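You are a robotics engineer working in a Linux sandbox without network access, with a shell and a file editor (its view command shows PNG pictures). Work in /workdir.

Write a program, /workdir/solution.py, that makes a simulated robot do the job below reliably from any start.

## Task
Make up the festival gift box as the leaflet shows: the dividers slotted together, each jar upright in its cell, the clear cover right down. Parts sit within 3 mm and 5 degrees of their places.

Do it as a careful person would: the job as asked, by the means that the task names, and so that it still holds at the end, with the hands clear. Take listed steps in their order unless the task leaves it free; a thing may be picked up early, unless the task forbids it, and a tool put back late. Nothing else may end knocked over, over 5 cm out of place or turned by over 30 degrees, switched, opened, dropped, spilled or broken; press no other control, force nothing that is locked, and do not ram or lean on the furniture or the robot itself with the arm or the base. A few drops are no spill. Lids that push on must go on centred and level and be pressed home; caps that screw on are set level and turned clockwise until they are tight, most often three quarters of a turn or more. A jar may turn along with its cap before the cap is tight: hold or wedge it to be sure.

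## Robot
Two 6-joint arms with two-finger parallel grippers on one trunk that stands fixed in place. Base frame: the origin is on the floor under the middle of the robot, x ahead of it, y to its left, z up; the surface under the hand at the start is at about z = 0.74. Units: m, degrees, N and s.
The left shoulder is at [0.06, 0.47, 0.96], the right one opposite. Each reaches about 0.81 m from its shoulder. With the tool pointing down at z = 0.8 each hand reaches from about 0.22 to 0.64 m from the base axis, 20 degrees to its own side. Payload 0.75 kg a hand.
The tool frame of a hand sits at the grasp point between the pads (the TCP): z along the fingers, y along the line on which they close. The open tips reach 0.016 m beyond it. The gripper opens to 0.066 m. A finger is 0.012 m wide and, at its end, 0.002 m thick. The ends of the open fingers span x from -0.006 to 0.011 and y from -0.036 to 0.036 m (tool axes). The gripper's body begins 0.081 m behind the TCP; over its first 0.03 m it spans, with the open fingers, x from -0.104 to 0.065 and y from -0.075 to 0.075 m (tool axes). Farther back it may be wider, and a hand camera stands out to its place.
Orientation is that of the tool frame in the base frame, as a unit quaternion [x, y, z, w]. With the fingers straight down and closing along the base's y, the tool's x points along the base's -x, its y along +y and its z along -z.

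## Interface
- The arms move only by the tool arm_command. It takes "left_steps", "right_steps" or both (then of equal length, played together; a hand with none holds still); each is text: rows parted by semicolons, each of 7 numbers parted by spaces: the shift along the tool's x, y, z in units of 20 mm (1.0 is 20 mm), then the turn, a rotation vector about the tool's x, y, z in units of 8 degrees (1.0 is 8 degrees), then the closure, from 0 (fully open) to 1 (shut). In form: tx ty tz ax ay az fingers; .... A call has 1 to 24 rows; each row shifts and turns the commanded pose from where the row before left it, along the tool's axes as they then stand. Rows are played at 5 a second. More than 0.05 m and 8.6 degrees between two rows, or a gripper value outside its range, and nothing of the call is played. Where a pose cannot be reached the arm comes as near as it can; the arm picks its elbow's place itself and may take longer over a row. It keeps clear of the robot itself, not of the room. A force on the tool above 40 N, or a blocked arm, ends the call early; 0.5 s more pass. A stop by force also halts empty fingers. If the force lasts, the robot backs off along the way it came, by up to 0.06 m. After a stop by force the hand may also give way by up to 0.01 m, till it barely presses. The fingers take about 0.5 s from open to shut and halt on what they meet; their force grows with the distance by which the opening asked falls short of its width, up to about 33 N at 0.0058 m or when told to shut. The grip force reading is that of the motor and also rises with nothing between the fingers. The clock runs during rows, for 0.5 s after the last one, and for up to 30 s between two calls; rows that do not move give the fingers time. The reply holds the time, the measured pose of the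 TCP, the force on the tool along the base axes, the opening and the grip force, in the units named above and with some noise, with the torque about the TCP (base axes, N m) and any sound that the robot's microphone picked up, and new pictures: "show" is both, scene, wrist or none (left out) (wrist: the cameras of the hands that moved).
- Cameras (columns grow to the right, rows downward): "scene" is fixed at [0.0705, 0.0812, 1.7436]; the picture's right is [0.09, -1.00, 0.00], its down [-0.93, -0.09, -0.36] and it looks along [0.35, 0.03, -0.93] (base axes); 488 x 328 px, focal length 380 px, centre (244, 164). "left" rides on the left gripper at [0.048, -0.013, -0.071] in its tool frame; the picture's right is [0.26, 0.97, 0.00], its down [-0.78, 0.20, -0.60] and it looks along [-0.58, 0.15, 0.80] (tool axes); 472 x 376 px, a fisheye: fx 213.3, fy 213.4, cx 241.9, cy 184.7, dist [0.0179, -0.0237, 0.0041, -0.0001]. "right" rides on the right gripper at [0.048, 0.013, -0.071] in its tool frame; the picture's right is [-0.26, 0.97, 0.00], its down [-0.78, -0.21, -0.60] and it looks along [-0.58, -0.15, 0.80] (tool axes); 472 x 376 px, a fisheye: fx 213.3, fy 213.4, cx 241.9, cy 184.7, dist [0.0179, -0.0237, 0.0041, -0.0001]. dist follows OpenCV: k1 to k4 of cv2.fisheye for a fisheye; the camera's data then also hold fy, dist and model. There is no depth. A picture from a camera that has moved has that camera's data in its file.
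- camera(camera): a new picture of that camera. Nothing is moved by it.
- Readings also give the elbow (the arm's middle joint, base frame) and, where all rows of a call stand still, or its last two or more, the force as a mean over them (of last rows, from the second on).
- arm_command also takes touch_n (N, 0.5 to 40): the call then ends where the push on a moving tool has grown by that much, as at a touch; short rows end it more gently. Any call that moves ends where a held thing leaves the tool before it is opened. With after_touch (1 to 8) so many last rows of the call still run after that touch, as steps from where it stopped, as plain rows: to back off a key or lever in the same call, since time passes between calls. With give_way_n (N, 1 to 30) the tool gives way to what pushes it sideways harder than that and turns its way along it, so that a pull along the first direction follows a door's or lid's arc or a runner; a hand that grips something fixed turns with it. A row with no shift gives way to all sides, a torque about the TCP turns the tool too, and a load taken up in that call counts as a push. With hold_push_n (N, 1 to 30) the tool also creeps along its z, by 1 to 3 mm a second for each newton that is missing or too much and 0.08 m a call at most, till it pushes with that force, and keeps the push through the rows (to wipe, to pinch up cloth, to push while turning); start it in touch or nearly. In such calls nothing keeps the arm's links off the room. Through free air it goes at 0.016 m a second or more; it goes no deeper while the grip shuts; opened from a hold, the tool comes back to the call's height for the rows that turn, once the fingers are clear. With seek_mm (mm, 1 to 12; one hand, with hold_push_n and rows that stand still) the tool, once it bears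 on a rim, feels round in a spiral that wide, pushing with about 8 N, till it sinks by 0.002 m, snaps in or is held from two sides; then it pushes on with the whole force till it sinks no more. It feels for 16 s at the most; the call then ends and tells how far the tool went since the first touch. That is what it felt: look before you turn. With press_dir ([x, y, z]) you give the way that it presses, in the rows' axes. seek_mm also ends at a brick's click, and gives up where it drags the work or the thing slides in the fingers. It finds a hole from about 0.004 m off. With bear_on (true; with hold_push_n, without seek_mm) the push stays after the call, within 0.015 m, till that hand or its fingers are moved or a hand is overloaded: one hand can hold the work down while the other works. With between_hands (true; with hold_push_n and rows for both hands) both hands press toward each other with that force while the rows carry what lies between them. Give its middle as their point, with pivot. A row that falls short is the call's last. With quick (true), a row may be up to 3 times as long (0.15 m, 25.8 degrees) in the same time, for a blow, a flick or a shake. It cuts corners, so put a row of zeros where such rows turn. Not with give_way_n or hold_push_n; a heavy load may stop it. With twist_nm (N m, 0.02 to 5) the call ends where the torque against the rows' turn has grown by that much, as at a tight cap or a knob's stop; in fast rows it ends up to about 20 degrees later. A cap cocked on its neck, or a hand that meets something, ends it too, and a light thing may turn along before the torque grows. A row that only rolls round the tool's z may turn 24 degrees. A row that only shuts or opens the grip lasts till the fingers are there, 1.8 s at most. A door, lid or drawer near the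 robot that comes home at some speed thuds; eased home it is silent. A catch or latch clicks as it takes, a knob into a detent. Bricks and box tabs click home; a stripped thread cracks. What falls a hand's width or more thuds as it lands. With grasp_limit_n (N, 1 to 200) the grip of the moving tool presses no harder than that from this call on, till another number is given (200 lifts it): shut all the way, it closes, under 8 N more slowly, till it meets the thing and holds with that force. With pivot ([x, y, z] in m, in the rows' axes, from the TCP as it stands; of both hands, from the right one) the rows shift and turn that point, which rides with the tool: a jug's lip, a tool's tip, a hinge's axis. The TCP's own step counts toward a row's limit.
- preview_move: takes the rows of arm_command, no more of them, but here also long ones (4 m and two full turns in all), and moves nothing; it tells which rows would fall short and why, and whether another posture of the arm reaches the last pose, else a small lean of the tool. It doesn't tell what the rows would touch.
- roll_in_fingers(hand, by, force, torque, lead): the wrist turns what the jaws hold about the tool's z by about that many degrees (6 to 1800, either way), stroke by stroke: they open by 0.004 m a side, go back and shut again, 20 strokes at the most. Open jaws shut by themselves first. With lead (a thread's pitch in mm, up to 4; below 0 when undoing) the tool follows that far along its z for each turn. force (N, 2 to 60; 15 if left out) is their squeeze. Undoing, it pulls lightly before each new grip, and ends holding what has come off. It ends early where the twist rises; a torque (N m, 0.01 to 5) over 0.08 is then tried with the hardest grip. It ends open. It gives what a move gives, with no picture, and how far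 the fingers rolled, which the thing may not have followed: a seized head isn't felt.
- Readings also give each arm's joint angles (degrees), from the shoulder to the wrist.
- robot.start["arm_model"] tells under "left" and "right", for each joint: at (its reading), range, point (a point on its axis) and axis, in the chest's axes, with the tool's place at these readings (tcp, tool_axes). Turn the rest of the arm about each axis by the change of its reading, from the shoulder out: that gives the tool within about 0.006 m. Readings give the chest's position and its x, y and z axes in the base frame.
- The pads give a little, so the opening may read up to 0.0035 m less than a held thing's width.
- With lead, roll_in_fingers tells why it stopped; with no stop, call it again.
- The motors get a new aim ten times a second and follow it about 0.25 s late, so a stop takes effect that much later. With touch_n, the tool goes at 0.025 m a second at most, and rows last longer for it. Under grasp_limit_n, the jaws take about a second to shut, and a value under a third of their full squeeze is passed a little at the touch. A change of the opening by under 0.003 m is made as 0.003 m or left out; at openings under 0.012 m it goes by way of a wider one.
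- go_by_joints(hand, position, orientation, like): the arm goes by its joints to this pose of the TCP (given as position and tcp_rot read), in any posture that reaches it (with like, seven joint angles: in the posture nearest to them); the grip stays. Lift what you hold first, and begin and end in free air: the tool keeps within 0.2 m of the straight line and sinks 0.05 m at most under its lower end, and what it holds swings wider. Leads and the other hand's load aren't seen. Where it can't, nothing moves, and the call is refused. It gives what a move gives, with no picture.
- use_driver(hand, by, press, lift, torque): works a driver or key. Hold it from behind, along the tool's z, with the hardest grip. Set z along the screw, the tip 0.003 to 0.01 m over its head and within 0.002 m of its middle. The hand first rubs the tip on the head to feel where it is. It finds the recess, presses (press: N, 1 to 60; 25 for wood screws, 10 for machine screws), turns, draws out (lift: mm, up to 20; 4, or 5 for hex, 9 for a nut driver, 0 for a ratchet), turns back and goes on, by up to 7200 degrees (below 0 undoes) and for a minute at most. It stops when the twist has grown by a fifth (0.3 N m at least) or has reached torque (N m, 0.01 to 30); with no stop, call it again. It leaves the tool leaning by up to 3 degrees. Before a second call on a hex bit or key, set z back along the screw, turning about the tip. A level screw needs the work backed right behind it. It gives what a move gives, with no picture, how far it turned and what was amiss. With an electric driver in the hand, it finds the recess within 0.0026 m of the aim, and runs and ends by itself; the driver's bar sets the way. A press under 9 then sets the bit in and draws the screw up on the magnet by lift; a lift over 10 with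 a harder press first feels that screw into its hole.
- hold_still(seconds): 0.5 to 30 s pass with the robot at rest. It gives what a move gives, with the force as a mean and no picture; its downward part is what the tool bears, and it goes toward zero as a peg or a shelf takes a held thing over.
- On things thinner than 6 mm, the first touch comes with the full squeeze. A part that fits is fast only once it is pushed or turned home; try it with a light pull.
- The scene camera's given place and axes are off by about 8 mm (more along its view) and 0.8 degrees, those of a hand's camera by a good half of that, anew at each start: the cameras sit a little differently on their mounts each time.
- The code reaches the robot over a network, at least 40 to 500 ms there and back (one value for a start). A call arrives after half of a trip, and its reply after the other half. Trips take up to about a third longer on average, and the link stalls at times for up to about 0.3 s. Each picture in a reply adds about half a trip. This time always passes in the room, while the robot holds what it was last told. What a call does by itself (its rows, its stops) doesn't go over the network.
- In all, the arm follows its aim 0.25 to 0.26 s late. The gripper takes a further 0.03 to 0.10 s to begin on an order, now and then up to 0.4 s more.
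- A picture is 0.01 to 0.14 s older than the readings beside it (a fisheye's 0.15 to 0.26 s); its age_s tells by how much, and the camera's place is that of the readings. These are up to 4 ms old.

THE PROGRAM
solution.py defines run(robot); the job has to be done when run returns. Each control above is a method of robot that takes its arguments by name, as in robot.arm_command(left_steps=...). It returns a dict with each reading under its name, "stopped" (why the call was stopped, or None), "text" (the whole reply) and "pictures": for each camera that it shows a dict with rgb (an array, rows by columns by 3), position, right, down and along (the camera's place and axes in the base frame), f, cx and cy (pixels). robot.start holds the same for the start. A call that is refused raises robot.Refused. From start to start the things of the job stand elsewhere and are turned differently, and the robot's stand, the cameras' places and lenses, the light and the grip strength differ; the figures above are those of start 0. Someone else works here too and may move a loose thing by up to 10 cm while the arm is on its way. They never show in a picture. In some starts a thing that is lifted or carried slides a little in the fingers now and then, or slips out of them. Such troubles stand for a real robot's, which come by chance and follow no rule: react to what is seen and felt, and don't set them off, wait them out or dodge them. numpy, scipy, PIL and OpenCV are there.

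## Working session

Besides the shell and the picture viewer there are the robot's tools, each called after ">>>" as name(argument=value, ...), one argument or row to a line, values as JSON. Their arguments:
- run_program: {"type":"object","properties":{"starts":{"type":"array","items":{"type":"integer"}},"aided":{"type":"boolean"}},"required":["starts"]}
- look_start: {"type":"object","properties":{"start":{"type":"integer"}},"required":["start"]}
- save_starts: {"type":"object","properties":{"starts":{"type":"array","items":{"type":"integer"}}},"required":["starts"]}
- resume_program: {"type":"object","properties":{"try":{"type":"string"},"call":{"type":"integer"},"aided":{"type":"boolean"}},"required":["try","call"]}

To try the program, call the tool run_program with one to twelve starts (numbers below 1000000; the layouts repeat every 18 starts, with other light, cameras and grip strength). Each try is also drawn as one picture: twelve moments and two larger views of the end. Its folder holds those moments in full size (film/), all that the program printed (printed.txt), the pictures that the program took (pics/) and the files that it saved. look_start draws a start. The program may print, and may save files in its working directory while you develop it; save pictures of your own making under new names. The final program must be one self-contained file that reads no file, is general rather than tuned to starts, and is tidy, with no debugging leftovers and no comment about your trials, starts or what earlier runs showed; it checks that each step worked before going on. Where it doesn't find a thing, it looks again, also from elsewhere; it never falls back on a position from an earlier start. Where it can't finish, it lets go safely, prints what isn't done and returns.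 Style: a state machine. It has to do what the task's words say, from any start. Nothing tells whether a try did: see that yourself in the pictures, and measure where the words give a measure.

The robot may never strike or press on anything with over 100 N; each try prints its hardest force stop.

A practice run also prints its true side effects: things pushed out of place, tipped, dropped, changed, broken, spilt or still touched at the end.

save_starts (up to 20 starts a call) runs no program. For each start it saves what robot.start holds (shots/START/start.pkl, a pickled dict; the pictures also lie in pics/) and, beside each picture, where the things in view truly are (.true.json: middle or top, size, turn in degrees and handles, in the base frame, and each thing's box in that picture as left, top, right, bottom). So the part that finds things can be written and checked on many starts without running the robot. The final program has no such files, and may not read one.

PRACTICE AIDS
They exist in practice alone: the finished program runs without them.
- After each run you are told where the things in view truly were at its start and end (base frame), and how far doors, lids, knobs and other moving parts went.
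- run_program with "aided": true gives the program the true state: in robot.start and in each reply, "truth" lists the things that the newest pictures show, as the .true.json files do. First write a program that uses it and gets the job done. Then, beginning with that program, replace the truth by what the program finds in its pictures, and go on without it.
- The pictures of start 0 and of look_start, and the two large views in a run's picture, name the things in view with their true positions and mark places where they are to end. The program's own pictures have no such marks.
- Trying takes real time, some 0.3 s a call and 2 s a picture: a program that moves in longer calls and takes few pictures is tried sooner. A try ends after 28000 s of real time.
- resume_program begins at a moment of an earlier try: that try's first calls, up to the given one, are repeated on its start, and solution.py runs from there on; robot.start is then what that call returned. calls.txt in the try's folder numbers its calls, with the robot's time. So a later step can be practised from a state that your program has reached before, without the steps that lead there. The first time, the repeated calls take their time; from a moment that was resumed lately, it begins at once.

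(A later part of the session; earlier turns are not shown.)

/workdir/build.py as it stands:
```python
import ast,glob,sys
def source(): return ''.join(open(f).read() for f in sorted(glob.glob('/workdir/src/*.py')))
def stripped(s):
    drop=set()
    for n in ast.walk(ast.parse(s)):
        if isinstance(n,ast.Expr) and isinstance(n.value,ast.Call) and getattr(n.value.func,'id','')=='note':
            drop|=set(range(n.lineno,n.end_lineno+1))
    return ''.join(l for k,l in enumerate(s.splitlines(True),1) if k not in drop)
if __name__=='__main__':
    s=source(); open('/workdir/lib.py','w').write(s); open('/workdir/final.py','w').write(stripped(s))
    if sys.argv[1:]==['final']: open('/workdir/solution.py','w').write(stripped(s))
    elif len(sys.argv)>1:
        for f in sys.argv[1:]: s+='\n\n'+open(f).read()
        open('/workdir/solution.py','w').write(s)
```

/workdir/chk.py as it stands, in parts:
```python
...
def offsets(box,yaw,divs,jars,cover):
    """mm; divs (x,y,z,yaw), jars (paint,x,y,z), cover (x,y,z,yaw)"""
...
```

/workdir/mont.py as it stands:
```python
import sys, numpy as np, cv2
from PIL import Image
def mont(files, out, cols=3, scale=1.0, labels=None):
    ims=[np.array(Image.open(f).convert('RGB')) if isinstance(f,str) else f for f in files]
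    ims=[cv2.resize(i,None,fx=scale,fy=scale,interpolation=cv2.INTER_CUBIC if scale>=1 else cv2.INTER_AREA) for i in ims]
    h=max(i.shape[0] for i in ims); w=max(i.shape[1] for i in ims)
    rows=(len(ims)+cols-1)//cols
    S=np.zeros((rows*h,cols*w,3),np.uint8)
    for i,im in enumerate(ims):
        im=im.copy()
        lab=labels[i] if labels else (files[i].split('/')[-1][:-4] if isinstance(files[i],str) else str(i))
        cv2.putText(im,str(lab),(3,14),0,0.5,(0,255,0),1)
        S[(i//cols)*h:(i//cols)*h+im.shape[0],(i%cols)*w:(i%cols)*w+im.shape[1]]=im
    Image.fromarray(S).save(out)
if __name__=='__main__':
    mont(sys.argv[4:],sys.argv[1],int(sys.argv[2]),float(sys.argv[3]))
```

View /workdir/v/a.png

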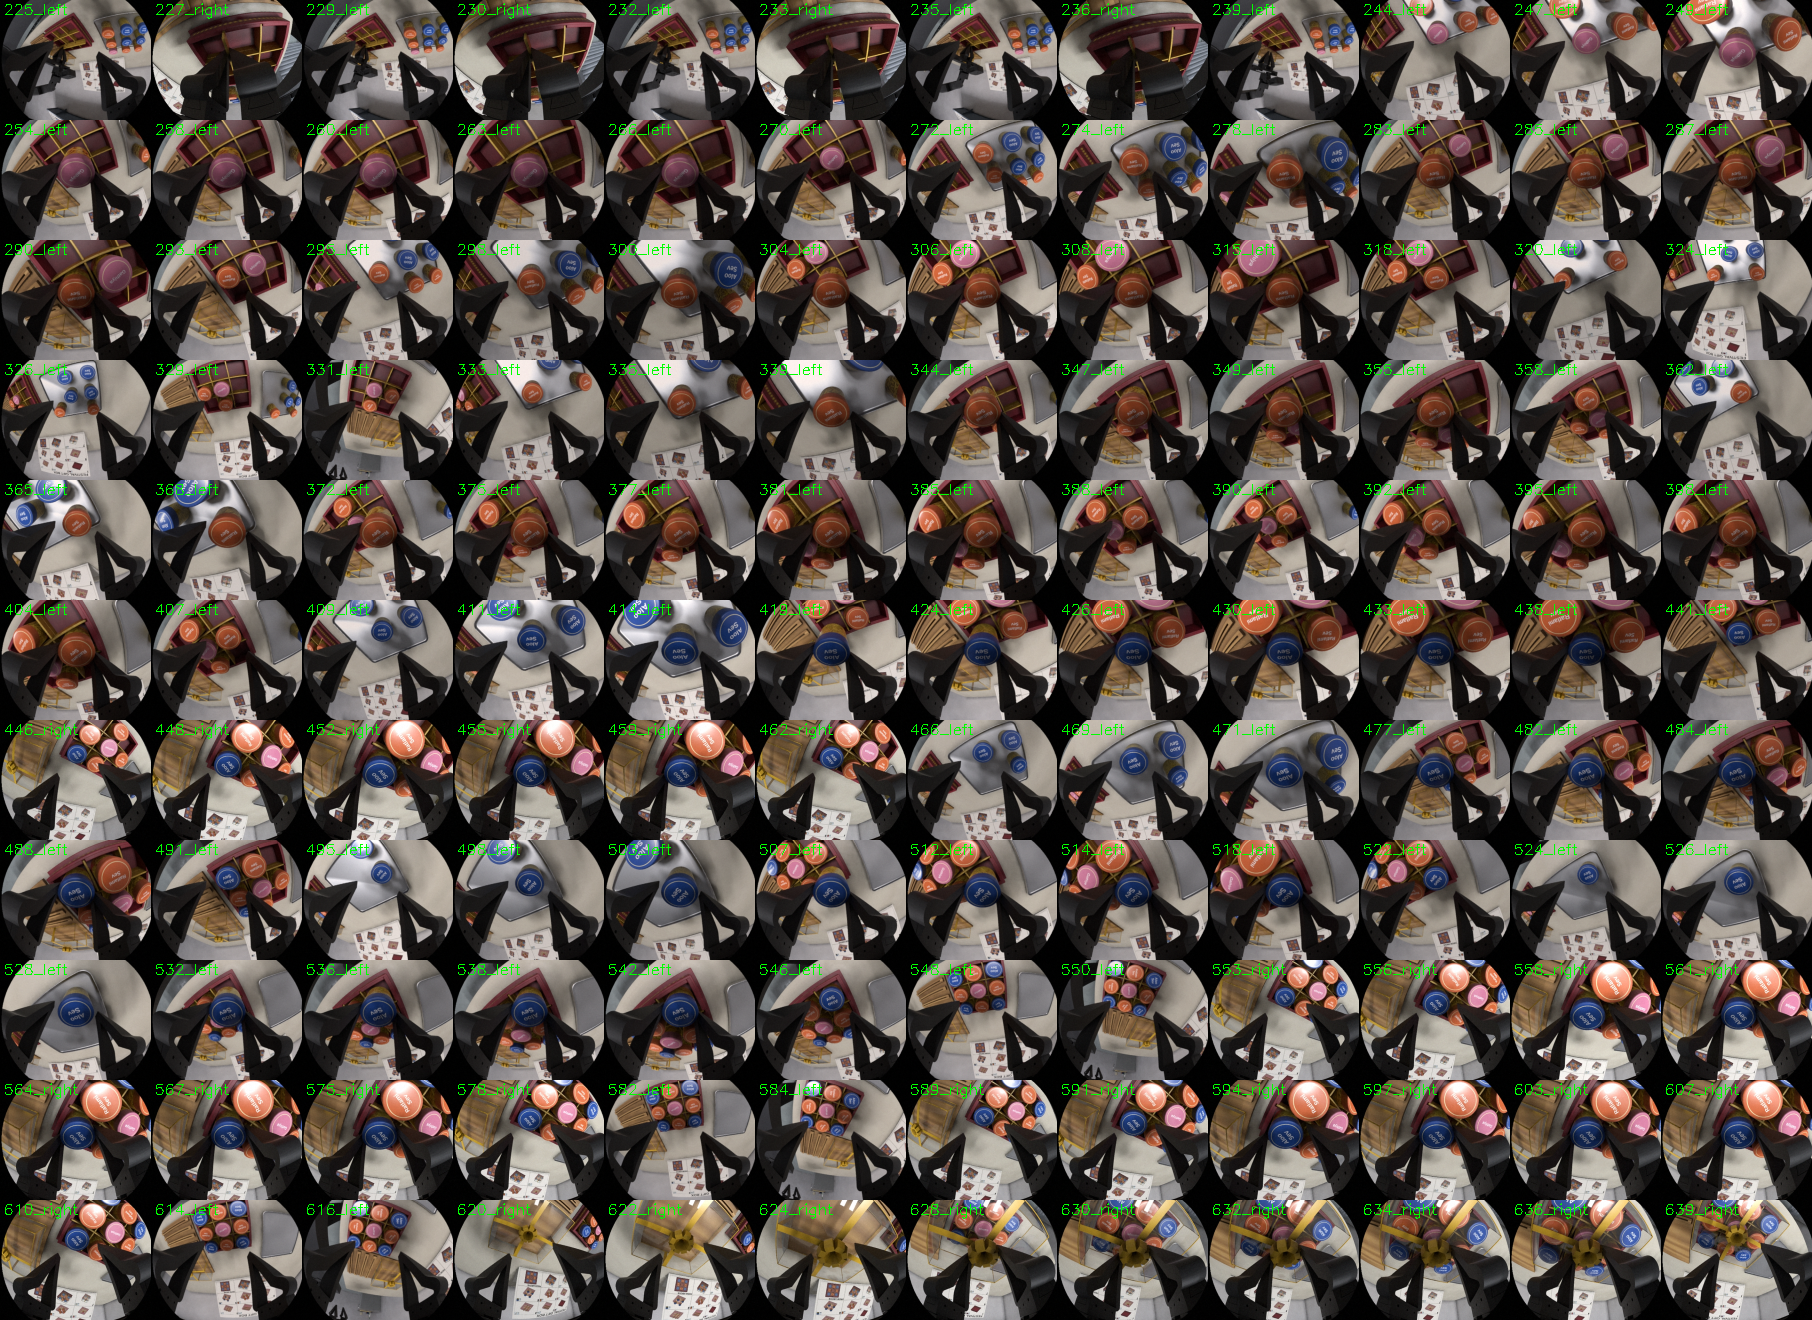

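```bash
cd /workdir && python3 build.py final && python3 lint.py && diff solution.py final_047.py; awk 'length>120' solution.py | wc -l; grep -nE "note\(|truth|open\(|pickle|start [0-9]|trial" solution.py; grep -n "#" solution.py | grep -v -- "----" | cut -c1-150
```

```text
unused local search_board _before
unused local masks view
undefined []
505,506c505,506
<     """For the divider with this pose in the camera's frame: how much of its top edge looks gold, and how clearly
<     the slots break that edge (each 0 to 1). A slot behind a finger does not count."""
---
>     """For the divider with this pose in the camera's frame: how much of its top edge looks gold,
>     and how clearly both slots break that edge (each 0 to 1)."""
508c508
<     beside, slots = np.abs(along[0]) > 5, []
---
>     beside, golds, breaks = np.abs(along[0]) > 5, [], []
514,518c514,516
<         slots.append((view.sample(view.open, pixels).mean(), gold[row, beside].mean(),
<                       np.abs(light[row] / np.maximum(trend, 0.01) - 1)[~beside].max()))
<     shown, golds, breaks = np.transpose(slots)
<     clear = shown > shown.max() - 0.02
<     return golds[clear].mean(), breaks[clear].min()
---
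>         golds.append(gold[row, beside].mean())
>         breaks.append(np.abs(light[row] / np.maximum(trend, 0.01) - 1)[~beside].max())
>     return np.mean(golds), min(breaks)
0
88:# Hue (degrees, in log chromaticity against the table's colour), its half width, and the saturation range.
172:                # The gold band round the box counts as box.
808:REACH, WRIST = 0.580, 0.2  # m from the shoulder to the wrist at most, and from there to the TCP
810:ROW = np.repeat([20 * MM, 8 * DEG], 3)  # the units of arm_command
811:JOINTS = [0, 1, 3, 4, 5, 6]  # the readings that belong to moving joints
812:MASSES = np.array([0.8, 0.9, 0.9])  # kg of upper arm, forearm and hand
813:DEAD_BAND = np.array([0.17, 1.15, 0.48, 0.14, 0.19, 0.28]) * DEG  # first guess; each arm learns its own
852:        # Per joint: where the dead band of (command - angle) is centred, its half width, and their covariance.
1182:WEAVE = ((0.5, -1.5), (-1.5, 1.5), (-3.5, -1.5), (-5.5, 1), (-7, 0))  # mm over the rim, mm aside
1184:WORK_AREA = np.array([(0.33, -0.36, 0.7), (0.58, 0.42, 0.9)])  # what the hands look at
1185:FREE_ROOM = np.array([(0.12, -0.56, 0.7), (0.67, 0.58, 1.2)])  # where they have room
1187:# Points of the hand, 56 mm open, in the tool's frame: the fingers' edges and the gripper's body.
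1288:        self.origin = self.taken = None  # its pose and the tool's when it was gripped
1290:        self.swing = 0.0  # the angle by which it hangs down from the fingers
1291:        self.tried = []  # where it was to be set down
1301:        self.racked = dict.fromkeys(range(4))  # place in the rack: slots up?
1302:        self.seated = []  # the dividers that are right down
1303:        self.unchecked = None  # the divider or cover that was let go at the box and is not yet seen to be down
1304:        self.jars = []  # (paint, top of the lid) of the jars outside the box
1305:        self.shunned = []  # where a jar did not come to hand
1306:        self.filled = {}  # cell: top of the lid in the box
1310:        self.cover_home = None  # where the cover was first taken from
1311:        self.mishap = SWEEP[0]  # where the last setback was
1312:        self.busy = self.left  # the arm that last went for a thing
1314:        self.random = np.random.RandomState(0)  # Varies the grasp from one attempt to the next.
1745:        side, lead = 1, np.zeros(2)  # mm by which the aim works against the corner's drift, along and aside
1854:        self.racked[rack] = self.racked.pop(rack)  # If this one fails, the others come first.
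1952:                break  # It binds in the hand; between open fingers it slides down its grooves.
2183:            self.jars = []  # Any of them may have been moved.
2204:    state, setbacks = job.survey, collections.Counter()  # counted apart for each number of parts that are in place
```

>>> run_program(
  starts=[3020,3021,3022,3023,3024,3025,3026,3027,3028,3029],
)

```text
start 3020: the program ran to its end; ended at 819 s after 500 calls; force stops 0; side effects: none; picture: runs/048_start3020/film.png
truly, at the start (base frame, m): gift box middle [0.493, 0.009, 0.757], turned -91.0 degrees; card divider middle [0.268, -0.236, 0.764], turned -86.0 degrees; card divider middle [0.303, -0.233, 0.764], turned -86.0 degrees; card divider middle [0.337, -0.231, 0.764], turned -86.0 degrees; card divider middle [0.372, -0.228, 0.764], turned -86.0 degrees; aloo sev jar middle [0.402, 0.293, 0.77], turned -115.0 degrees; ratlami sev jar middle [0.471, 0.361, 0.77], turned -78.0 degrees; aloo sev jar middle [0.335, 0.361, 0.77], turned -91.0 degrees; ratlami sev jar middle [0.334, 0.225, 0.77], turned -104.0 degrees; gathiya jar middle [0.469, 0.213, 0.77], turned -82.0 degrees; ratlami sev jar middle [0.47, 0.293, 0.77], turned -80.0 degrees; aloo sev jar middle [0.334, 0.293, 0.77], turned -93.0 degrees; ratlami sev jar middle [0.402, 0.225, 0.77], turned -106.0 degrees; aloo sev jar middle [0.403, 0.361, 0.77], turned -69.0 degrees; clear cover middle [0.54, -0.306, 0.787], turned 88.0 degrees; jar tray middle [0.402, 0.293, 0.746], turned -90.0 degrees
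truly, at the end (base frame, m): gift box middle [0.332, 0.034, 0.757], turned -90.0 degrees; card divider middle [0.332, 0.061, 0.759], turned -179.0 degrees; card divider middle [0.333, 0.008, 0.759], turned -180.0 degrees; card divider middle [0.306, 0.034, 0.759], turned -90.0 degrees; card divider middle [0.358, 0.035, 0.759], turned -90.0 degrees; aloo sev jar middle [0.386, -0.018, 0.771], turned -112.0 degrees; ratlami sev jar middle [0.332, 0.089, 0.771], turned -78.0 degrees; aloo sev jar middle [0.279, 0.088, 0.771], turned -94.0 degrees; ratlami sev jar middle [0.332, -0.017, 0.771], turned -107.0 degrees; gathiya jar middle [0.332, 0.036, 0.771], turned -84.0 degrees; ratlami sev jar middle [0.278, 0.035, 0.771], turned -81.0 degrees; aloo sev jar middle [0.279, -0.018, 0.771], turned -95.0 degrees; ratlami sev jar middle [0.385, 0.036, 0.771], turned -105.0 degrees; aloo sev jar middle [0.384, 0.088, 0.771], turned -66.0 degrees; clear cover middle [0.332, 0.035, 0.784], turned 90.0 degrees; jar tray middle [0.402, 0.293, 0.746], turned -90.0 degrees
The gift box is made up.

start 3021: the program ran to its end; ended at 856 s after 457 calls; force stops 0; side effects: none; picture: runs/048_start3021/film.png
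truly, at the start (base frame, m): gift box middle [0.517, 0.046, 0.757], turned -86.0 degrees; card divider middle [0.335, -0.219, 0.764], turned -95.0 degrees; card divider middle [0.369, -0.222, 0.764], turned -95.0 degrees; card divider middle [0.404, -0.224, 0.764], turned -95.0 degrees; card divider middle [0.439, -0.227, 0.764], turned -95.0 degrees; aloo sev jar middle [0.466, 0.291, 0.77], turned -118.0 degrees; ratlami sev jar middle [0.538, 0.354, 0.77], turned -81.0 degrees; aloo sev jar middle [0.402, 0.363, 0.77], turned -94.0 degrees; ratlami sev jar middle [0.394, 0.227, 0.77], turned -107.0 degrees; gathiya jar middle [0.53, 0.219, 0.77], turned -70.0 degrees; ratlami sev jar middle [0.534, 0.287, 0.77], turned -83.0 degrees; aloo sev jar middle [0.398, 0.295, 0.77], turned -96.0 degrees; ratlami sev jar middle [0.462, 0.223, 0.77], turned -109.0 degrees; aloo sev jar middle [0.47, 0.359, 0.77], turned -72.0 degrees; clear cover middle [0.557, -0.237, 0.789], turned -95.0 degrees; jar tray middle [0.466, 0.291, 0.746], turned -93.0 degrees
truly, at the end (base frame, m): gift box middle [0.405, 0.034, 0.757], turned -84.0 degrees; card divider middle [0.402, 0.061, 0.759], turned -174.0 degrees; card divider middle [0.407, 0.008, 0.759], turned -174.0 degrees; card divider middle [0.378, 0.032, 0.759], turned -84.0 degrees; card divider middle [0.431, 0.037, 0.759], turned -84.0 degrees; aloo sev jar middle [0.462, -0.012, 0.771], turned -115.0 degrees; ratlami sev jar middle [0.399, 0.086, 0.771], turned -77.0 degrees; aloo sev jar middle [0.346, 0.082, 0.771], turned -96.0 degrees; ratlami sev jar middle [0.41, -0.019, 0.771], turned -111.0 degrees; gathiya jar middle [0.403, 0.034, 0.771], turned -72.0 degrees; ratlami sev jar middle [0.351, 0.029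, 0.771], turned -81.0 degrees; aloo sev jar middle [0.357, -0.024, 0.771], turned -100.0 degrees; ratlami sev jar middle [0.456, 0.04, 0.771], turned -108.0 degrees; aloo sev jar middle [0.451, 0.093, 0.771], turned -76.0 degrees; clear cover middle [0.404, 0.035, 0.784], turned -84.0 degrees; jar tray middle [0.466, 0.291, 0.746], turned -93.0 degrees
Setback: a thing is not where it was
The gift box is made up.

start 3022: the program ran to its end; ended at 740 s after 475 calls; force stops 0; side effects: none; picture: runs/048_start3022/film.png
truly, at the start (base frame, m): gift box middle [0.495, 0.09, 0.757], turned -21.0 degrees; card divider middle [0.277, -0.181, 0.764], turned -86.0 degrees; card divider middle [0.312, -0.179, 0.764], turned -86.0 degrees; card divider middle [0.347, -0.176, 0.764], turned -86.0 degrees; card divider middle [0.382, -0.174, 0.764], turned -86.0 degrees; aloo sev jar middle [0.389, 0.353, 0.77], turned -113.0 degrees; ratlami sev jar middle [0.455, 0.422, 0.77], turned -76.0 degrees; aloo sev jar middle [0.319, 0.419, 0.77], turned -89.0 degrees; ratlami sev jar middle [0.323, 0.283, 0.77], turned -102.0 degrees; gathiya jar middle [0.459, 0.287, 0.77], turned -65.0 degrees; ratlami sev jar middle [0.457, 0.354, 0.77], turned -78.0 degrees; aloo sev jar middle [0.321, 0.351, 0.77], turned -91.0 degrees; ratlami sev jar middle [0.391, 0.285, 0.77], turned -104.0 degrees; aloo sev jar middle [0.387, 0.421, 0.77], turned -67.0 degrees; clear cover middle [0.525, -0.238, 0.788], turned 90.0 degrees; divider board middle [0.427, -0.171, 0.749], turned -86.0 degrees
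truly, at the end (base frame, m): gift box middle [0.354, 0.041, 0.757], turned 7.0 degrees; card divider middle [0.35, 0.067, 0.759], turned -173.0 degrees; card divider middle [0.357, 0.014, 0.759], turned -173.0 degrees; card divider middle [0.328, 0.037, 0.759], turned -83.0 degrees; card divider middle [0.38, 0.045, 0.759], turned -83.0 degrees; aloo sev jar middle [0.413, -0.005, 0.771], turned -111.0 degrees; ratlami sev jar middle [0.347, 0.093, 0.771], turned -77.0 degrees; aloo sev jar middle [0.294, 0.088, 0.771], turned -86.0 degrees; ratlami sev jar middle [0.36, -0.012, 0.771], turned -105.0 degrees; gathiya jar middle [0.354, 0.041, 0.771], turned -69.0 degrees; ratlami sev jar middle [0.301, 0.034, 0.771], turned -80.0 degrees; aloo sev jar middle [0.308, -0.018, 0.771], turned -94.0 degrees; ratlami sev jar middle [0.407, 0.048, 0.771], turned -103.0 degrees; aloo sev jar middle [0.401, 0.099, 0.771], turned -67.0 degrees; clear cover middle [0.354, 0.041, 0.784], turned 97.0 degrees; jar tray middle [0.389, 0.353, 0.746], turned -88.0 degrees
The gift box is made up.

start 3023: the program ran to its end; ended at 1217 s after 695 calls; force stops 0; side effects: none; picture: runs/048_start3023/film.png
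truly, at the start (base frame, m): gift box middle [0.514, 0.08, 0.757], turned -5.0 degrees; card divider middle [0.331, -0.16, 0.764], turned -90.0 degrees; card divider middle [0.366, -0.16, 0.764], turned -90.0 degrees; card divider middle [0.401, -0.16, 0.764], turned -90.0 degrees; card divider middle [0.436, -0.16, 0.764], turned -90.0 degrees; aloo sev jar middle [0.465, 0.334, 0.77], turned -109.0 degrees; ratlami sev jar middle [0.525, 0.409, 0.77], turned -72.0 degrees; aloo sev jar middle [0.39, 0.394, 0.77], turned -85.0 degrees; ratlami sev jar middle [0.405, 0.258, 0.77], turned -98.0 degrees; gathiya jar middle [0.54, 0.274, 0.77], turned -61.0 degrees; ratlami sev jar middle [0.533, 0.341, 0.77], turned -74.0 degrees; aloo sev jar middle [0.397, 0.326, 0.77], turned -87.0 degrees; ratlami sev jar middle [0.473, 0.266, 0.77], turned -100.0 degrees; aloo sev jar middle [0.457, 0.401, 0.77], turned -63.0 degrees; clear cover middle [0.554, -0.16, 0.789], turned -90.0 degrees; divider board middle [0.481, -0.16, 0.749], turned -90.0 degrees
truly, at the end (base frame, m): gift box middle [0.424, 0.085, 0.757], turned -5.0 degrees; card divider middle [0.426, 0.112, 0.759], turned -5.0 degrees; card divider middle [0.421, 0.059, 0.759], turned 175.0 degrees; card divider middle [0.397, 0.087, 0.759], turned -95.0 degrees; card divider middle [0.45, 0.083, 0.759], turned -95.0 degrees; aloo sev jar middle [0.367, 0.037, 0.771], turned -110.0 degrees; ratlami sev jar middle [0.428, 0.139, 0.771], turned -73.0 degrees; aloo sev jar middle [0.375, 0.143, 0.771], turned -81.0 degrees; ratlami sev jar middle [0.419, 0.032, 0.771], turned -95.0 degrees; gathiya jar middle [0.424, 0.086, 0.771], turned -58.0 degrees; ratlami sev jar middle [0.37, 0.09, 0.771], turned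 -78.0 degrees; aloo sev jar middle [0.472, 0.028, 0.771], turned -82.0 degrees; ratlami sev jar middle [0.477, 0.082, 0.771], turned -103.0 degrees; aloo sev jar middle [0.481, 0.134, 0.771], turned -62.0 degrees; clear cover middle [0.424, 0.086, 0.784], turned -95.0 degrees; jar tray middle [0.465, 0.334, 0.746], turned -84.0 degrees
Setback: the divider does not enter its groove
Setback: the divider does not enter its groove
Setback: the divider was not right down
The gift box is made up.

start 3024: the program ran to its end; ended at 931 s after 539 calls; force stops 0; side effects: none; picture: runs/048_start3024/film.png
truly, at the start (base frame, m): gift box middle [0.461, 0.048, 0.757], turned -90.0 degrees; card divider middle [0.281, -0.218, 0.764], turned -90.0 degrees; card divider middle [0.316, -0.218, 0.764], turned -90.0 degrees; card divider middle [0.351, -0.218, 0.764], turned -90.0 degrees; card divider middle [0.386, -0.218, 0.764], turned -90.0 degrees; aloo sev jar middle [0.392, 0.283, 0.77], turned -109.0 degrees; ratlami sev jar middle [0.453, 0.357, 0.77], turned -72.0 degrees; aloo sev jar middle [0.317, 0.344, 0.77], turned -85.0 degrees; ratlami sev jar middle [0.331, 0.209, 0.77], turned -98.0 degrees; gathiya jar middle [0.466, 0.222, 0.77], turned -61.0 degrees; ratlami sev jar middle [0.459, 0.29, 0.77], turned -74.0 degrees; aloo sev jar middle [0.324, 0.277, 0.77], turned -87.0 degrees; ratlami sev jar middle [0.398, 0.215, 0.77], turned -100.0 degrees; aloo sev jar middle [0.385, 0.351, 0.77], turned -63.0 degrees; clear cover middle [0.514, -0.223, 0.789], turned -173.0 degrees; jar tray middle [0.392, 0.283, 0.746], turned -84.0 degrees
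truly, at the end (base frame, m): gift box middle [0.353, 0.04, 0.757], turned -82.0 degrees; card divider middle [0.349, 0.066, 0.759], turned -172.0 degrees; card divider middle [0.357, 0.014, 0.759], turned -171.0 degrees; card divider middle [0.327, 0.037, 0.759], turned -82.0 degrees; card divider middle [0.379, 0.044, 0.759], turned -82.0 degrees; aloo sev jar middle [0.413, -0.004, 0.771], turned -107.0 degrees; ratlami sev jar middle [0.345, 0.093, 0.771], turned -74.0 degrees; aloo sev jar middle [0.293, 0.084, 0.771], turned -87.0 degrees; ratlami sev jar middle [0.361, -0.013, 0.771], turned -102.0 degrees; gathiya jar middle [0.354, 0.041, 0.771], turned -57.0 degrees; ratlami sev jar middle [0.301, 0.032, 0.771], turned -77.0 degrees; aloo sev jar middle [0.308, -0.019, 0.771], turned -89.0 degrees; ratlami sev jar middle [0.405, 0.048, 0.771], turned -101.0 degrees; aloo sev jar middle [0.398, 0.101, 0.771], turned -61.0 degrees; clear cover middle [0.354, 0.041, 0.784], turned -172.0 degrees; jar tray middle [0.392, 0.283, 0.746], turned -84.0 degrees
The gift box is made up.

start 3025: the program ran to its end; ended at 970 s after 480 calls; force stops 0; side effects: none; picture: runs/048_start3025/film.png
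truly, at the start (base frame, m): gift box middle [0.469, 0.044, 0.757], turned -90.0 degrees; card divider middle [0.285, -0.179, 0.764], turned -103.0 degrees; card divider middle [0.319, -0.186, 0.764], turned -103.0 degrees; card divider middle [0.353, -0.194, 0.764], turned -103.0 degrees; card divider middle [0.387, -0.202, 0.764], turned -103.0 degrees; aloo sev jar middle [0.421, 0.275, 0.77], turned -115.0 degrees; ratlami sev jar middle [0.489, 0.344, 0.77], turned -78.0 degrees; aloo sev jar middle [0.353, 0.343, 0.77], turned -91.0 degrees; ratlami sev jar middle [0.353, 0.207, 0.77], turned -104.0 degrees; gathiya jar middle [0.489, 0.208, 0.77], turned -67.0 degrees; ratlami sev jar middle [0.489, 0.276, 0.77], turned -80.0 degrees; aloo sev jar middle [0.353, 0.275, 0.77], turned -93.0 degrees; ratlami sev jar middle [0.421, 0.207, 0.77], turned -106.0 degrees; aloo sev jar middle [0.421, 0.343, 0.77], turned -69.0 degrees; clear cover middle [0.502, -0.228, 0.789], turned -103.0 degrees; divider board middle [0.431, -0.212, 0.749], turned -103.0 degrees
truly, at the end (base frame, m): gift box middle [0.344, 0.03, 0.757], turned -85.0 degrees; card divider middle [0.341, 0.056, 0.759], turned -175.0 degrees; card divider middle [0.346, 0.003, 0.759], turned -175.0 degrees; card divider middle [0.317, 0.027, 0.759], turned -85.0 degrees; card divider middle [0.37, 0.032, 0.759], turned -85.0 degrees; aloo sev jar middle [0.401, -0.017, 0.771], turned -116.0 degrees; ratlami sev jar middle [0.338, 0.083, 0.771], turned -81.0 degrees; aloo sev jar middle [0.286, 0.079, 0.771], turned -87.0 degrees; ratlami sev jar middle [0.348, -0.023, 0.771], turned -101.0 degrees; gathiya jar middle [0.343, 0.031, 0.771], turned -65.0 degrees; ratlami sev jar middle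 [0.29, 0.025, 0.771], turned -75.0 degrees; aloo sev jar middle [0.295, -0.027, 0.771], turned -89.0 degrees; ratlami sev jar middle [0.396, 0.035, 0.771], turned -106.0 degrees; aloo sev jar middle [0.391, 0.088, 0.771], turned -69.0 degrees; clear cover middle [0.344, 0.03, 0.784], turned -85.0 degrees; jar tray middle [0.421, 0.275, 0.746], turned -90.0 degrees
Setback: a thing is not where it was
The gift box is made up.

start 3026: the program ran to its end; ended at 952 s after 487 calls; force stops 0; side effects: none; picture: runs/048_start3026/film.png
truly, at the start (base frame, m): gift box middle [0.484, 0.145, 0.757], turned 1.0 degrees; card divider middle [0.278, -0.116, 0.764], turned -89.0 degrees; card divider middle [0.313, -0.116, 0.764], turned -89.0 degrees; card divider middle [0.348, -0.115, 0.764], turned -89.0 degrees; card divider middle [0.383, -0.115, 0.764], turned -89.0 degrees; aloo sev jar middle [0.403, 0.383, 0.77], turned -114.0 degrees; ratlami sev jar middle [0.469, 0.452, 0.77], turned -77.0 degrees; aloo sev jar middle [0.333, 0.45, 0.77], turned -90.0 degrees; ratlami sev jar middle [0.336, 0.314, 0.77], turned -103.0 degrees; gathiya jar middle [0.472, 0.316, 0.77], turned -66.0 degrees; ratlami sev jar middle [0.471, 0.384, 0.77], turned -79.0 degrees; aloo sev jar middle [0.335, 0.382, 0.77], turned -92.0 degrees; ratlami sev jar middle [0.404, 0.315, 0.77], turned -105.0 degrees; aloo sev jar middle [0.401, 0.451, 0.77], turned -68.0 degrees; clear cover middle [0.519, -0.199, 0.788], turned -169.0 degrees; divider board middle [0.428, -0.114, 0.749], turned -89.0 degrees
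truly, at the end (base frame, m): gift box middle [0.352, 0.092, 0.757], turned 1.0 degrees; card divider middle [0.352, 0.119, 0.759], turned 1.0 degrees; card divider middle [0.352, 0.066, 0.759], turned 1.0 degrees; card divider middle [0.326, 0.092, 0.759], turned -89.0 degrees; card divider middle [0.379, 0.094, 0.759], turned -89.0 degrees; aloo sev jar middle [0.407, 0.041, 0.771], turned -115.0 degrees; ratlami sev jar middle [0.352, 0.145, 0.771], turned -78.0 degrees; aloo sev jar middle [0.299, 0.145, 0.771], turned -90.0 degrees; ratlami sev jar middle [0.354, 0.039, 0.771], turned -99.0 degrees; gathiya jar middle [0.352, 0.093, 0.771], turned -70.0 degrees; ratlami sev jar middle [0.299, 0.092, 0.771], turned -80.0 degrees; aloo sev jar middle [0.301, 0.038, 0.771], turned -89.0 degrees; ratlami sev jar middle [0.406, 0.093, 0.771], turned -105.0 degrees; aloo sev jar middle [0.405, 0.147, 0.771], turned -70.0 degrees; clear cover middle [0.353, 0.093, 0.784], turned -179.0 degrees; jar tray middle [0.403, 0.383, 0.746], turned -89.0 degrees
The gift box is made up.

start 3027: the program ran to its end; ended at 790 s after 483 calls; force stops 0; side effects: none; picture: runs/048_start3027/film.png
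truly, at the start (base frame, m): gift box middle [0.464, 0.083, 0.757], turned -92.0 degrees; card divider middle [0.283, -0.185, 0.764], turned -82.0 degrees; card divider middle [0.318, -0.18, 0.764], turned -82.0 degrees; card divider middle [0.353, -0.176, 0.764], turned -82.0 degrees; card divider middle [0.387, -0.171, 0.764], turned -82.0 degrees; aloo sev jar middle [0.389, 0.345, 0.77], turned -106.0 degrees; ratlami sev jar middle [0.445, 0.423, 0.77], turned -69.0 degrees; aloo sev jar middle [0.311, 0.401, 0.77], turned -82.0 degrees; ratlami sev jar middle [0.333, 0.267, 0.77], turned -95.0 degrees; gathiya jar middle [0.468, 0.289, 0.77], turned -58.0 degrees; ratlami sev jar middle [0.456, 0.356, 0.77], turned -71.0 degrees; aloo sev jar middle [0.322, 0.334, 0.77], turned -84.0 degrees; ratlami sev jar middle [0.4, 0.278, 0.77], turned -97.0 degrees; aloo sev jar middle [0.378, 0.412, 0.77], turned -60.0 degrees; clear cover middle [0.504, -0.154, 0.789], turned -82.0 degrees; jar tray middle [0.389, 0.345, 0.746], turned -81.0 degrees
truly, at the end (base frame, m): gift box middle [0.345, 0.048, 0.757], turned -83.0 degrees; card divider middle [0.341, 0.074, 0.759], turned -172.0 degrees; card divider middle [0.348, 0.022, 0.759], turned -173.0 degrees; card divider middle [0.318, 0.045, 0.759], turned -83.0 degrees; card divider middle [0.371, 0.052, 0.759], turned -83.0 degrees; aloo sev jar middle [0.404, 0.001, 0.771], turned -104.0 degrees; ratlami sev jar middle [0.338, 0.101, 0.771], turned -71.0 degrees; aloo sev jar middle [0.284, 0.094, 0.771], turned -86.0 degrees; ratlami sev jar middle [0.352, -0.006, 0.771], turned -97.0 degrees; gathiya jar middle [0.344, 0.048, 0.771], turned -49.0 degrees; ratlami sev jar middle [0.292, 0.04, 0.771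], turned -73.0 degrees; aloo sev jar middle [0.299, -0.012, 0.771], turned -86.0 degrees; ratlami sev jar middle [0.398, 0.055, 0.771], turned -96.0 degrees; aloo sev jar middle [0.39, 0.107, 0.771], turned -59.0 degrees; clear cover middle [0.345, 0.049, 0.784], turned -82.0 degrees; jar tray middle [0.389, 0.345, 0.746], turned -81.0 degrees
The gift box is made up.

start 3028: the program ran to its end; ended at 909 s after 540 calls; force stops 0; side effects: none; picture: runs/048_start3028/film.png
truly, at the start (base frame, m): gift box middle [0.474, 0.037, 0.757], turned -169.0 degrees; card divider middle [0.281, -0.219, 0.764], turned -91.0 degrees; card divider middle [0.316, -0.22, 0.764], turned -91.0 degrees; card divider middle [0.351, -0.221, 0.764], turned -91.0 degrees; card divider middle [0.386, -0.222, 0.764], turned -91.0 degrees; aloo sev jar middle [0.382, 0.282, 0.77], turned -117.0 degrees; ratlami sev jar middle [0.452, 0.347, 0.77], turned -80.0 degrees; aloo sev jar middle [0.316, 0.352, 0.77], turned -93.0 degrees; ratlami sev jar middle [0.311, 0.217, 0.77], turned -106.0 degrees; gathiya jar middle [0.447, 0.211, 0.77], turned -69.0 degrees; ratlami sev jar middle [0.45, 0.279, 0.77], turned -82.0 degrees; aloo sev jar middle [0.314, 0.284, 0.77], turned -95.0 degrees; ratlami sev jar middle [0.379, 0.214, 0.77], turned -108.0 degrees; aloo sev jar middle [0.384, 0.35, 0.77], turned -71.0 degrees; clear cover middle [0.504, -0.225, 0.789], turned -91.0 degrees; jar tray middle [0.382, 0.282, 0.746], turned -92.0 degrees
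truly, at the end (base frame, m): gift box middle [0.35, 0.039, 0.757], turned 179.0 degrees; card divider middle [0.351, 0.065, 0.759], turned 179.0 degrees; card divider middle [0.35, 0.012, 0.759], turned 179.0 degrees; card divider middle [0.324, 0.039, 0.759], turned -91.0 degrees; card divider middle [0.376, 0.038, 0.759], turned -91.0 degrees; aloo sev jar middle [0.402, -0.015, 0.771], turned -113.0 degrees; ratlami sev jar middle [0.351, 0.092, 0.771], turned -79.0 degrees; aloo sev jar middle [0.299, 0.093, 0.771], turned -95.0 degrees; ratlami sev jar middle [0.403, 0.038, 0.771], turned -74.0 degrees; gathiya jar middle [0.351, 0.039, 0.771], turned -73.0 degrees; ratlami sev jar middle [0.297, 0.041, 0.771], turned -82.0 degrees; aloo sev jar middle [0.296, -0.012, 0.771], turned -96.0 degrees; ratlami sev jar middle [0.349, -0.014, 0.771], turned -105.0 degrees; aloo sev jar middle [0.405, 0.091, 0.771], turned -67.0 degrees; clear cover middle [0.35, 0.039, 0.784], turned -91.0 degrees; jar tray middle [0.382, 0.282, 0.746], turned -92.0 degrees
Setback: a thing is not where it was
The gift box is made up.

start 3029: the program ran to its end; ended at 1128 s after 541 calls; force stops 0; side effects: none; picture: runs/048_start3029/film.png
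truly, at the start (base frame, m): gift box middle [0.544, 0.041, 0.757], turned -20.0 degrees; card divider middle [0.33, -0.202, 0.764], turned -90.0 degrees; card divider middle [0.365, -0.202, 0.764], turned -90.0 degrees; card divider middle [0.4, -0.202, 0.764], turned -90.0 degrees; card divider middle [0.435, -0.203, 0.764], turned -90.0 degrees; aloo sev jar middle [0.452, 0.296, 0.77], turned -118.0 degrees; ratlami sev jar middle [0.524, 0.36, 0.77], turned -81.0 degrees; aloo sev jar middle [0.388, 0.368, 0.77], turned -94.0 degrees; ratlami sev jar middle [0.366, 0.241, 0.77], turned -7.0 degrees; gathiya jar middle [0.516, 0.224, 0.77], turned -70.0 degrees; ratlami sev jar middle [0.52, 0.292, 0.77], turned -83.0 degrees; aloo sev jar middle [0.384, 0.3, 0.77], turned -96.0 degrees; ratlami sev jar middle [0.448, 0.228, 0.77], turned -109.0 degrees; aloo sev jar middle [0.456, 0.364, 0.77], turned -72.0 degrees; clear cover middle [0.571, -0.201, 0.789], turned -176.0 degrees; divider board middle [0.48, -0.203, 0.749], turned -90.0 degrees
truly, at the end (base frame, m): gift box middle [0.421, 0.04, 0.757], turned 13.0 degrees; card divider middle [0.415, 0.066, 0.759], turned -167.0 degrees; card divider middle [0.427, 0.014, 0.759], turned -167.0 degrees; card divider middle [0.395, 0.034, 0.759], turned -77.0 degrees; card divider middle [0.447, 0.046, 0.759], turned -77.0 degrees; aloo sev jar middle [0.484, 0.0, 0.771], turned -115.0 degrees; ratlami sev jar middle [0.409, 0.093, 0.771], turned -80.0 degrees; aloo sev jar middle [0.357, 0.08, 0.771], turned -99.0 degrees; ratlami sev jar middle [0.471, 0.052, 0.771], turned 8.0 degrees; gathiya jar middle [0.42, 0.041, 0.771], turned -74.0 degrees; ratlami sev jar middle [0.369, 0.028, 0.771],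 turned -85.0 degrees; aloo sev jar middle [0.381, -0.023, 0.771], turned -100.0 degrees; ratlami sev jar middle [0.433, -0.011, 0.771], turned -110.0 degrees; aloo sev jar middle [0.461, 0.103, 0.771], turned -69.0 degrees; clear cover middle [0.421, 0.041, 0.784], turned -167.0 degrees; jar tray middle [0.452, 0.296, 0.746], turned -93.0 degrees
Setback: the divider has slid out of its groove
The gift box is made up.
```

```bash
cd /workdir && cp solution.py final_048.py && cmp solution.py runs/048_start3020/solution.py && echo "same file" && cat > end048.py <<'E'
from chk import offsets
import numpy as np
N='arargrara'
D={
3020:((332,34),-90,[(332,61,759,-179),(333,8,759,-180),(306,34,759,-90),(358,35,759,-90)],[(386,-18),(332,89),(279,88),(332,-17),(332,36),(278,35),(279,-18),(385,36),(384,88)],(332,35,784,90)),
3021:((405,34),-84,[(402,61,759,-174),(407,8,759,-174),(378,32,759,-84),(431,37,759,-84)],[(462,-12),(399,86),(346,82),(410,-19),(403,34),(351,29),(357,-24),(456,40),(451,93)],(404,35,784,-84)),
3022:((354,41),7,[(350,67,759,-173),(357,14,759,-173),(328,37,759,-83),(380,45,759,-83)],[(413,-5),(347,93),(294,88),(360,-12),(354,41),(301,34),(308,-18),(407,48),(401,99)],(354,41,784,97)),
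3023:((424,85),-5,[(426,112,759,-5),(421,59,759,175),(397,87,759,-95),(450,83,759,-95)],[(367,37),(428,139),(375,143),(419,32),(424,86),(370,90),(472,28),(477,82),(481,134)],(424,86,784,-95)),
3024:((353,40),-82,[(349,66,759,-172),(357,14,759,-171),(327,37,759,-82),(379,44,759,-82)],[(413,-4),(345,93),(293,84),(361,-13),(354,41),(301,32),(308,-19),(405,48),(398,101)],(354,41,784,-172)),
3025:((344,30),-85,[(341,56,759,-175),(346,3,759,-175),(317,27,759,-85),(370,32,759,-85)],[(401,-17),(338,83),(286,79),(348,-23),(343,31),(290,25),(295,-27),(396,35),(391,88)],(344,30,784,-85)),
3026:((352,92),1,[(352,119,759,1),(352,66,759,1),(326,92,759,-89),(379,94,759,-89)],[(407,41),(352,145),(299,145),(354,39),(352,93),(299,92),(301,38),(406,93),(405,147)],(353,93,784,-179)),
3027:((345,48),-83,[(341,74,759,-172),(348,22,759,-173),(318,45,759,-83),(371,52,759,-83)],[(404,1),(338,101),(284,94),(352,-6),(344,48),(292,40),(299,-12),(398,55),(390,107)],(345,49,784,-82)),
3028:((350,39),179,[(351,65,759,179),(350,12,759,179),(324,39,759,-91),(376,38,759,-91)],[(402,-15),(351,92),(299,93),(403,38),(351,39),(297,41),(296,-12),(349,-14),(405,91)],(350,39,784,-91)),
3029:((421,40),13,[(415,66,759,-167),(427,14,759,-167),(395,34,759,-77),(447,46,759,-77)],[(484,0),(409,93),(357,80),(471,52),(420,41),(369,28),(381,-23),(433,-11),(461,103)],(421,41,784,-167)),
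}
S=dict(zip(D,[(493,9),(517,46),(495,90),(514,80),(461,48),(469,44),(484,145),(464,83),(474,37),(544,41)]))
for k,(b,y,d,j,c) in D.items(): print(k,offsets(b,y,d,[(n,*p,771) for n,p in zip(N,j)],c),'| box moved %.0f'%np.hypot(*np.subtract(b,S[k])))
E
python3 end048.py; python3 - <<'E'
from dv import *
ims=[np.array(Image.open(f'/workdir/runs/048_start{s}/film.png').convert('RGB'))[400:600,960:1280] for s in range(3020,3030)]
mont(ims,'/workdir/v/b.png',5,1.2,['']*10)
E
```

```text
same file
3020 div 4 max 1.1 | jars 9 max 2.0 mean 1.6 | cover 1.0 | angle 1 | box moved 163
3021 div 4 max 1.0 | jars 9 max 2.0 mean 1.3 | cover 1.4 | angle 0 | box moved 113
3022 div 4 max 0.8 | jars 9 max 1.4 mean 0.6 | cover 0.0 | angle 0 | box moved 149
3023 div 4 max 0.8 | jars 9 max 1.6 mean 0.9 | cover 1.0 | angle 0 | box moved 90
3024 div 4 max 0.7 | jars 9 max 1.4 mean 1.0 | cover 1.4 | angle 1 | box moved 108
3025 div 4 max 0.9 | jars 9 max 1.4 mean 1.1 | cover 0.0 | angle 0 | box moved 126
3026 div 4 max 1.6 | jars 9 max 1.5 mean 1.1 | cover 1.4 | angle 0 | box moved 142
3027 div 4 max 0.8 | jars 9 max 1.9 mean 1.1 | cover 1.0 | angle 1 | box moved 124
3028 div 4 max 0.7 | jars 9 max 1.1 mean 0.6 | cover 0.0 | angle 0 | box moved 124
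3029 div 4 max 0.2 | jars 9 max 1.6 mean 0.9 | cover 1.0 | angle 0 | box moved 123
```

View /workdir/v/b.png

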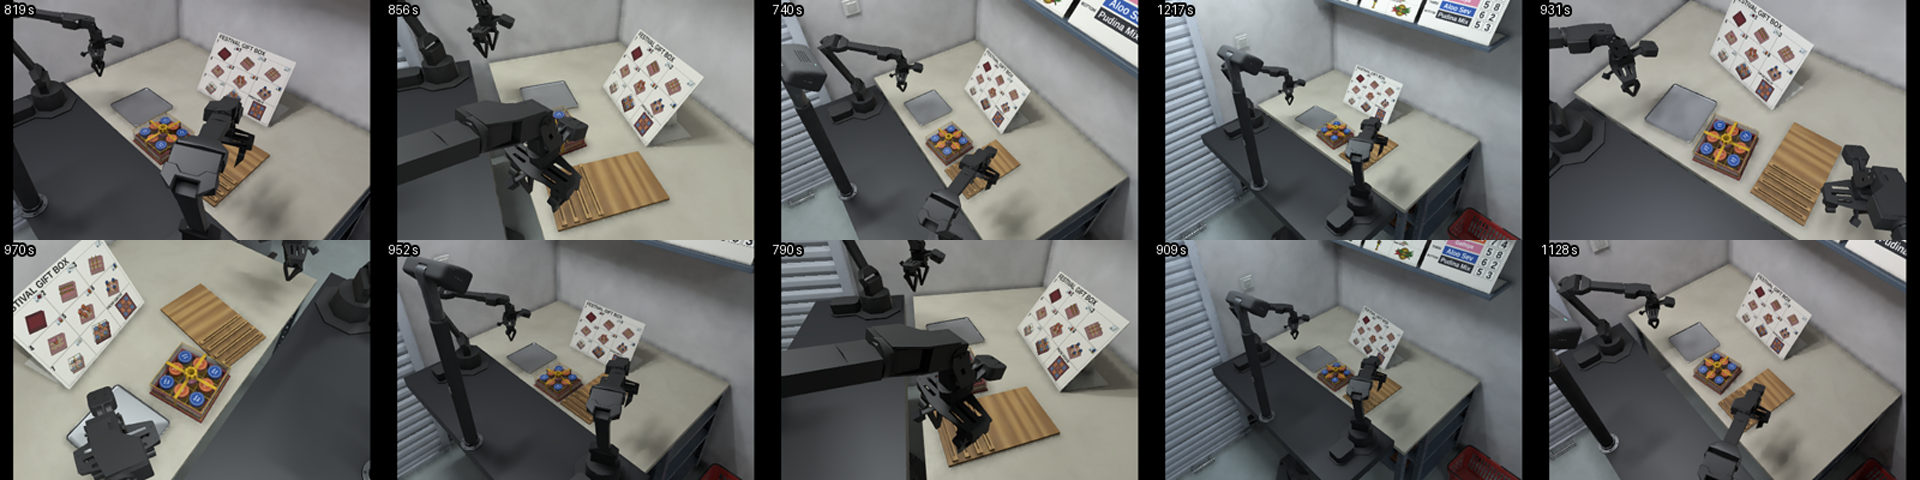

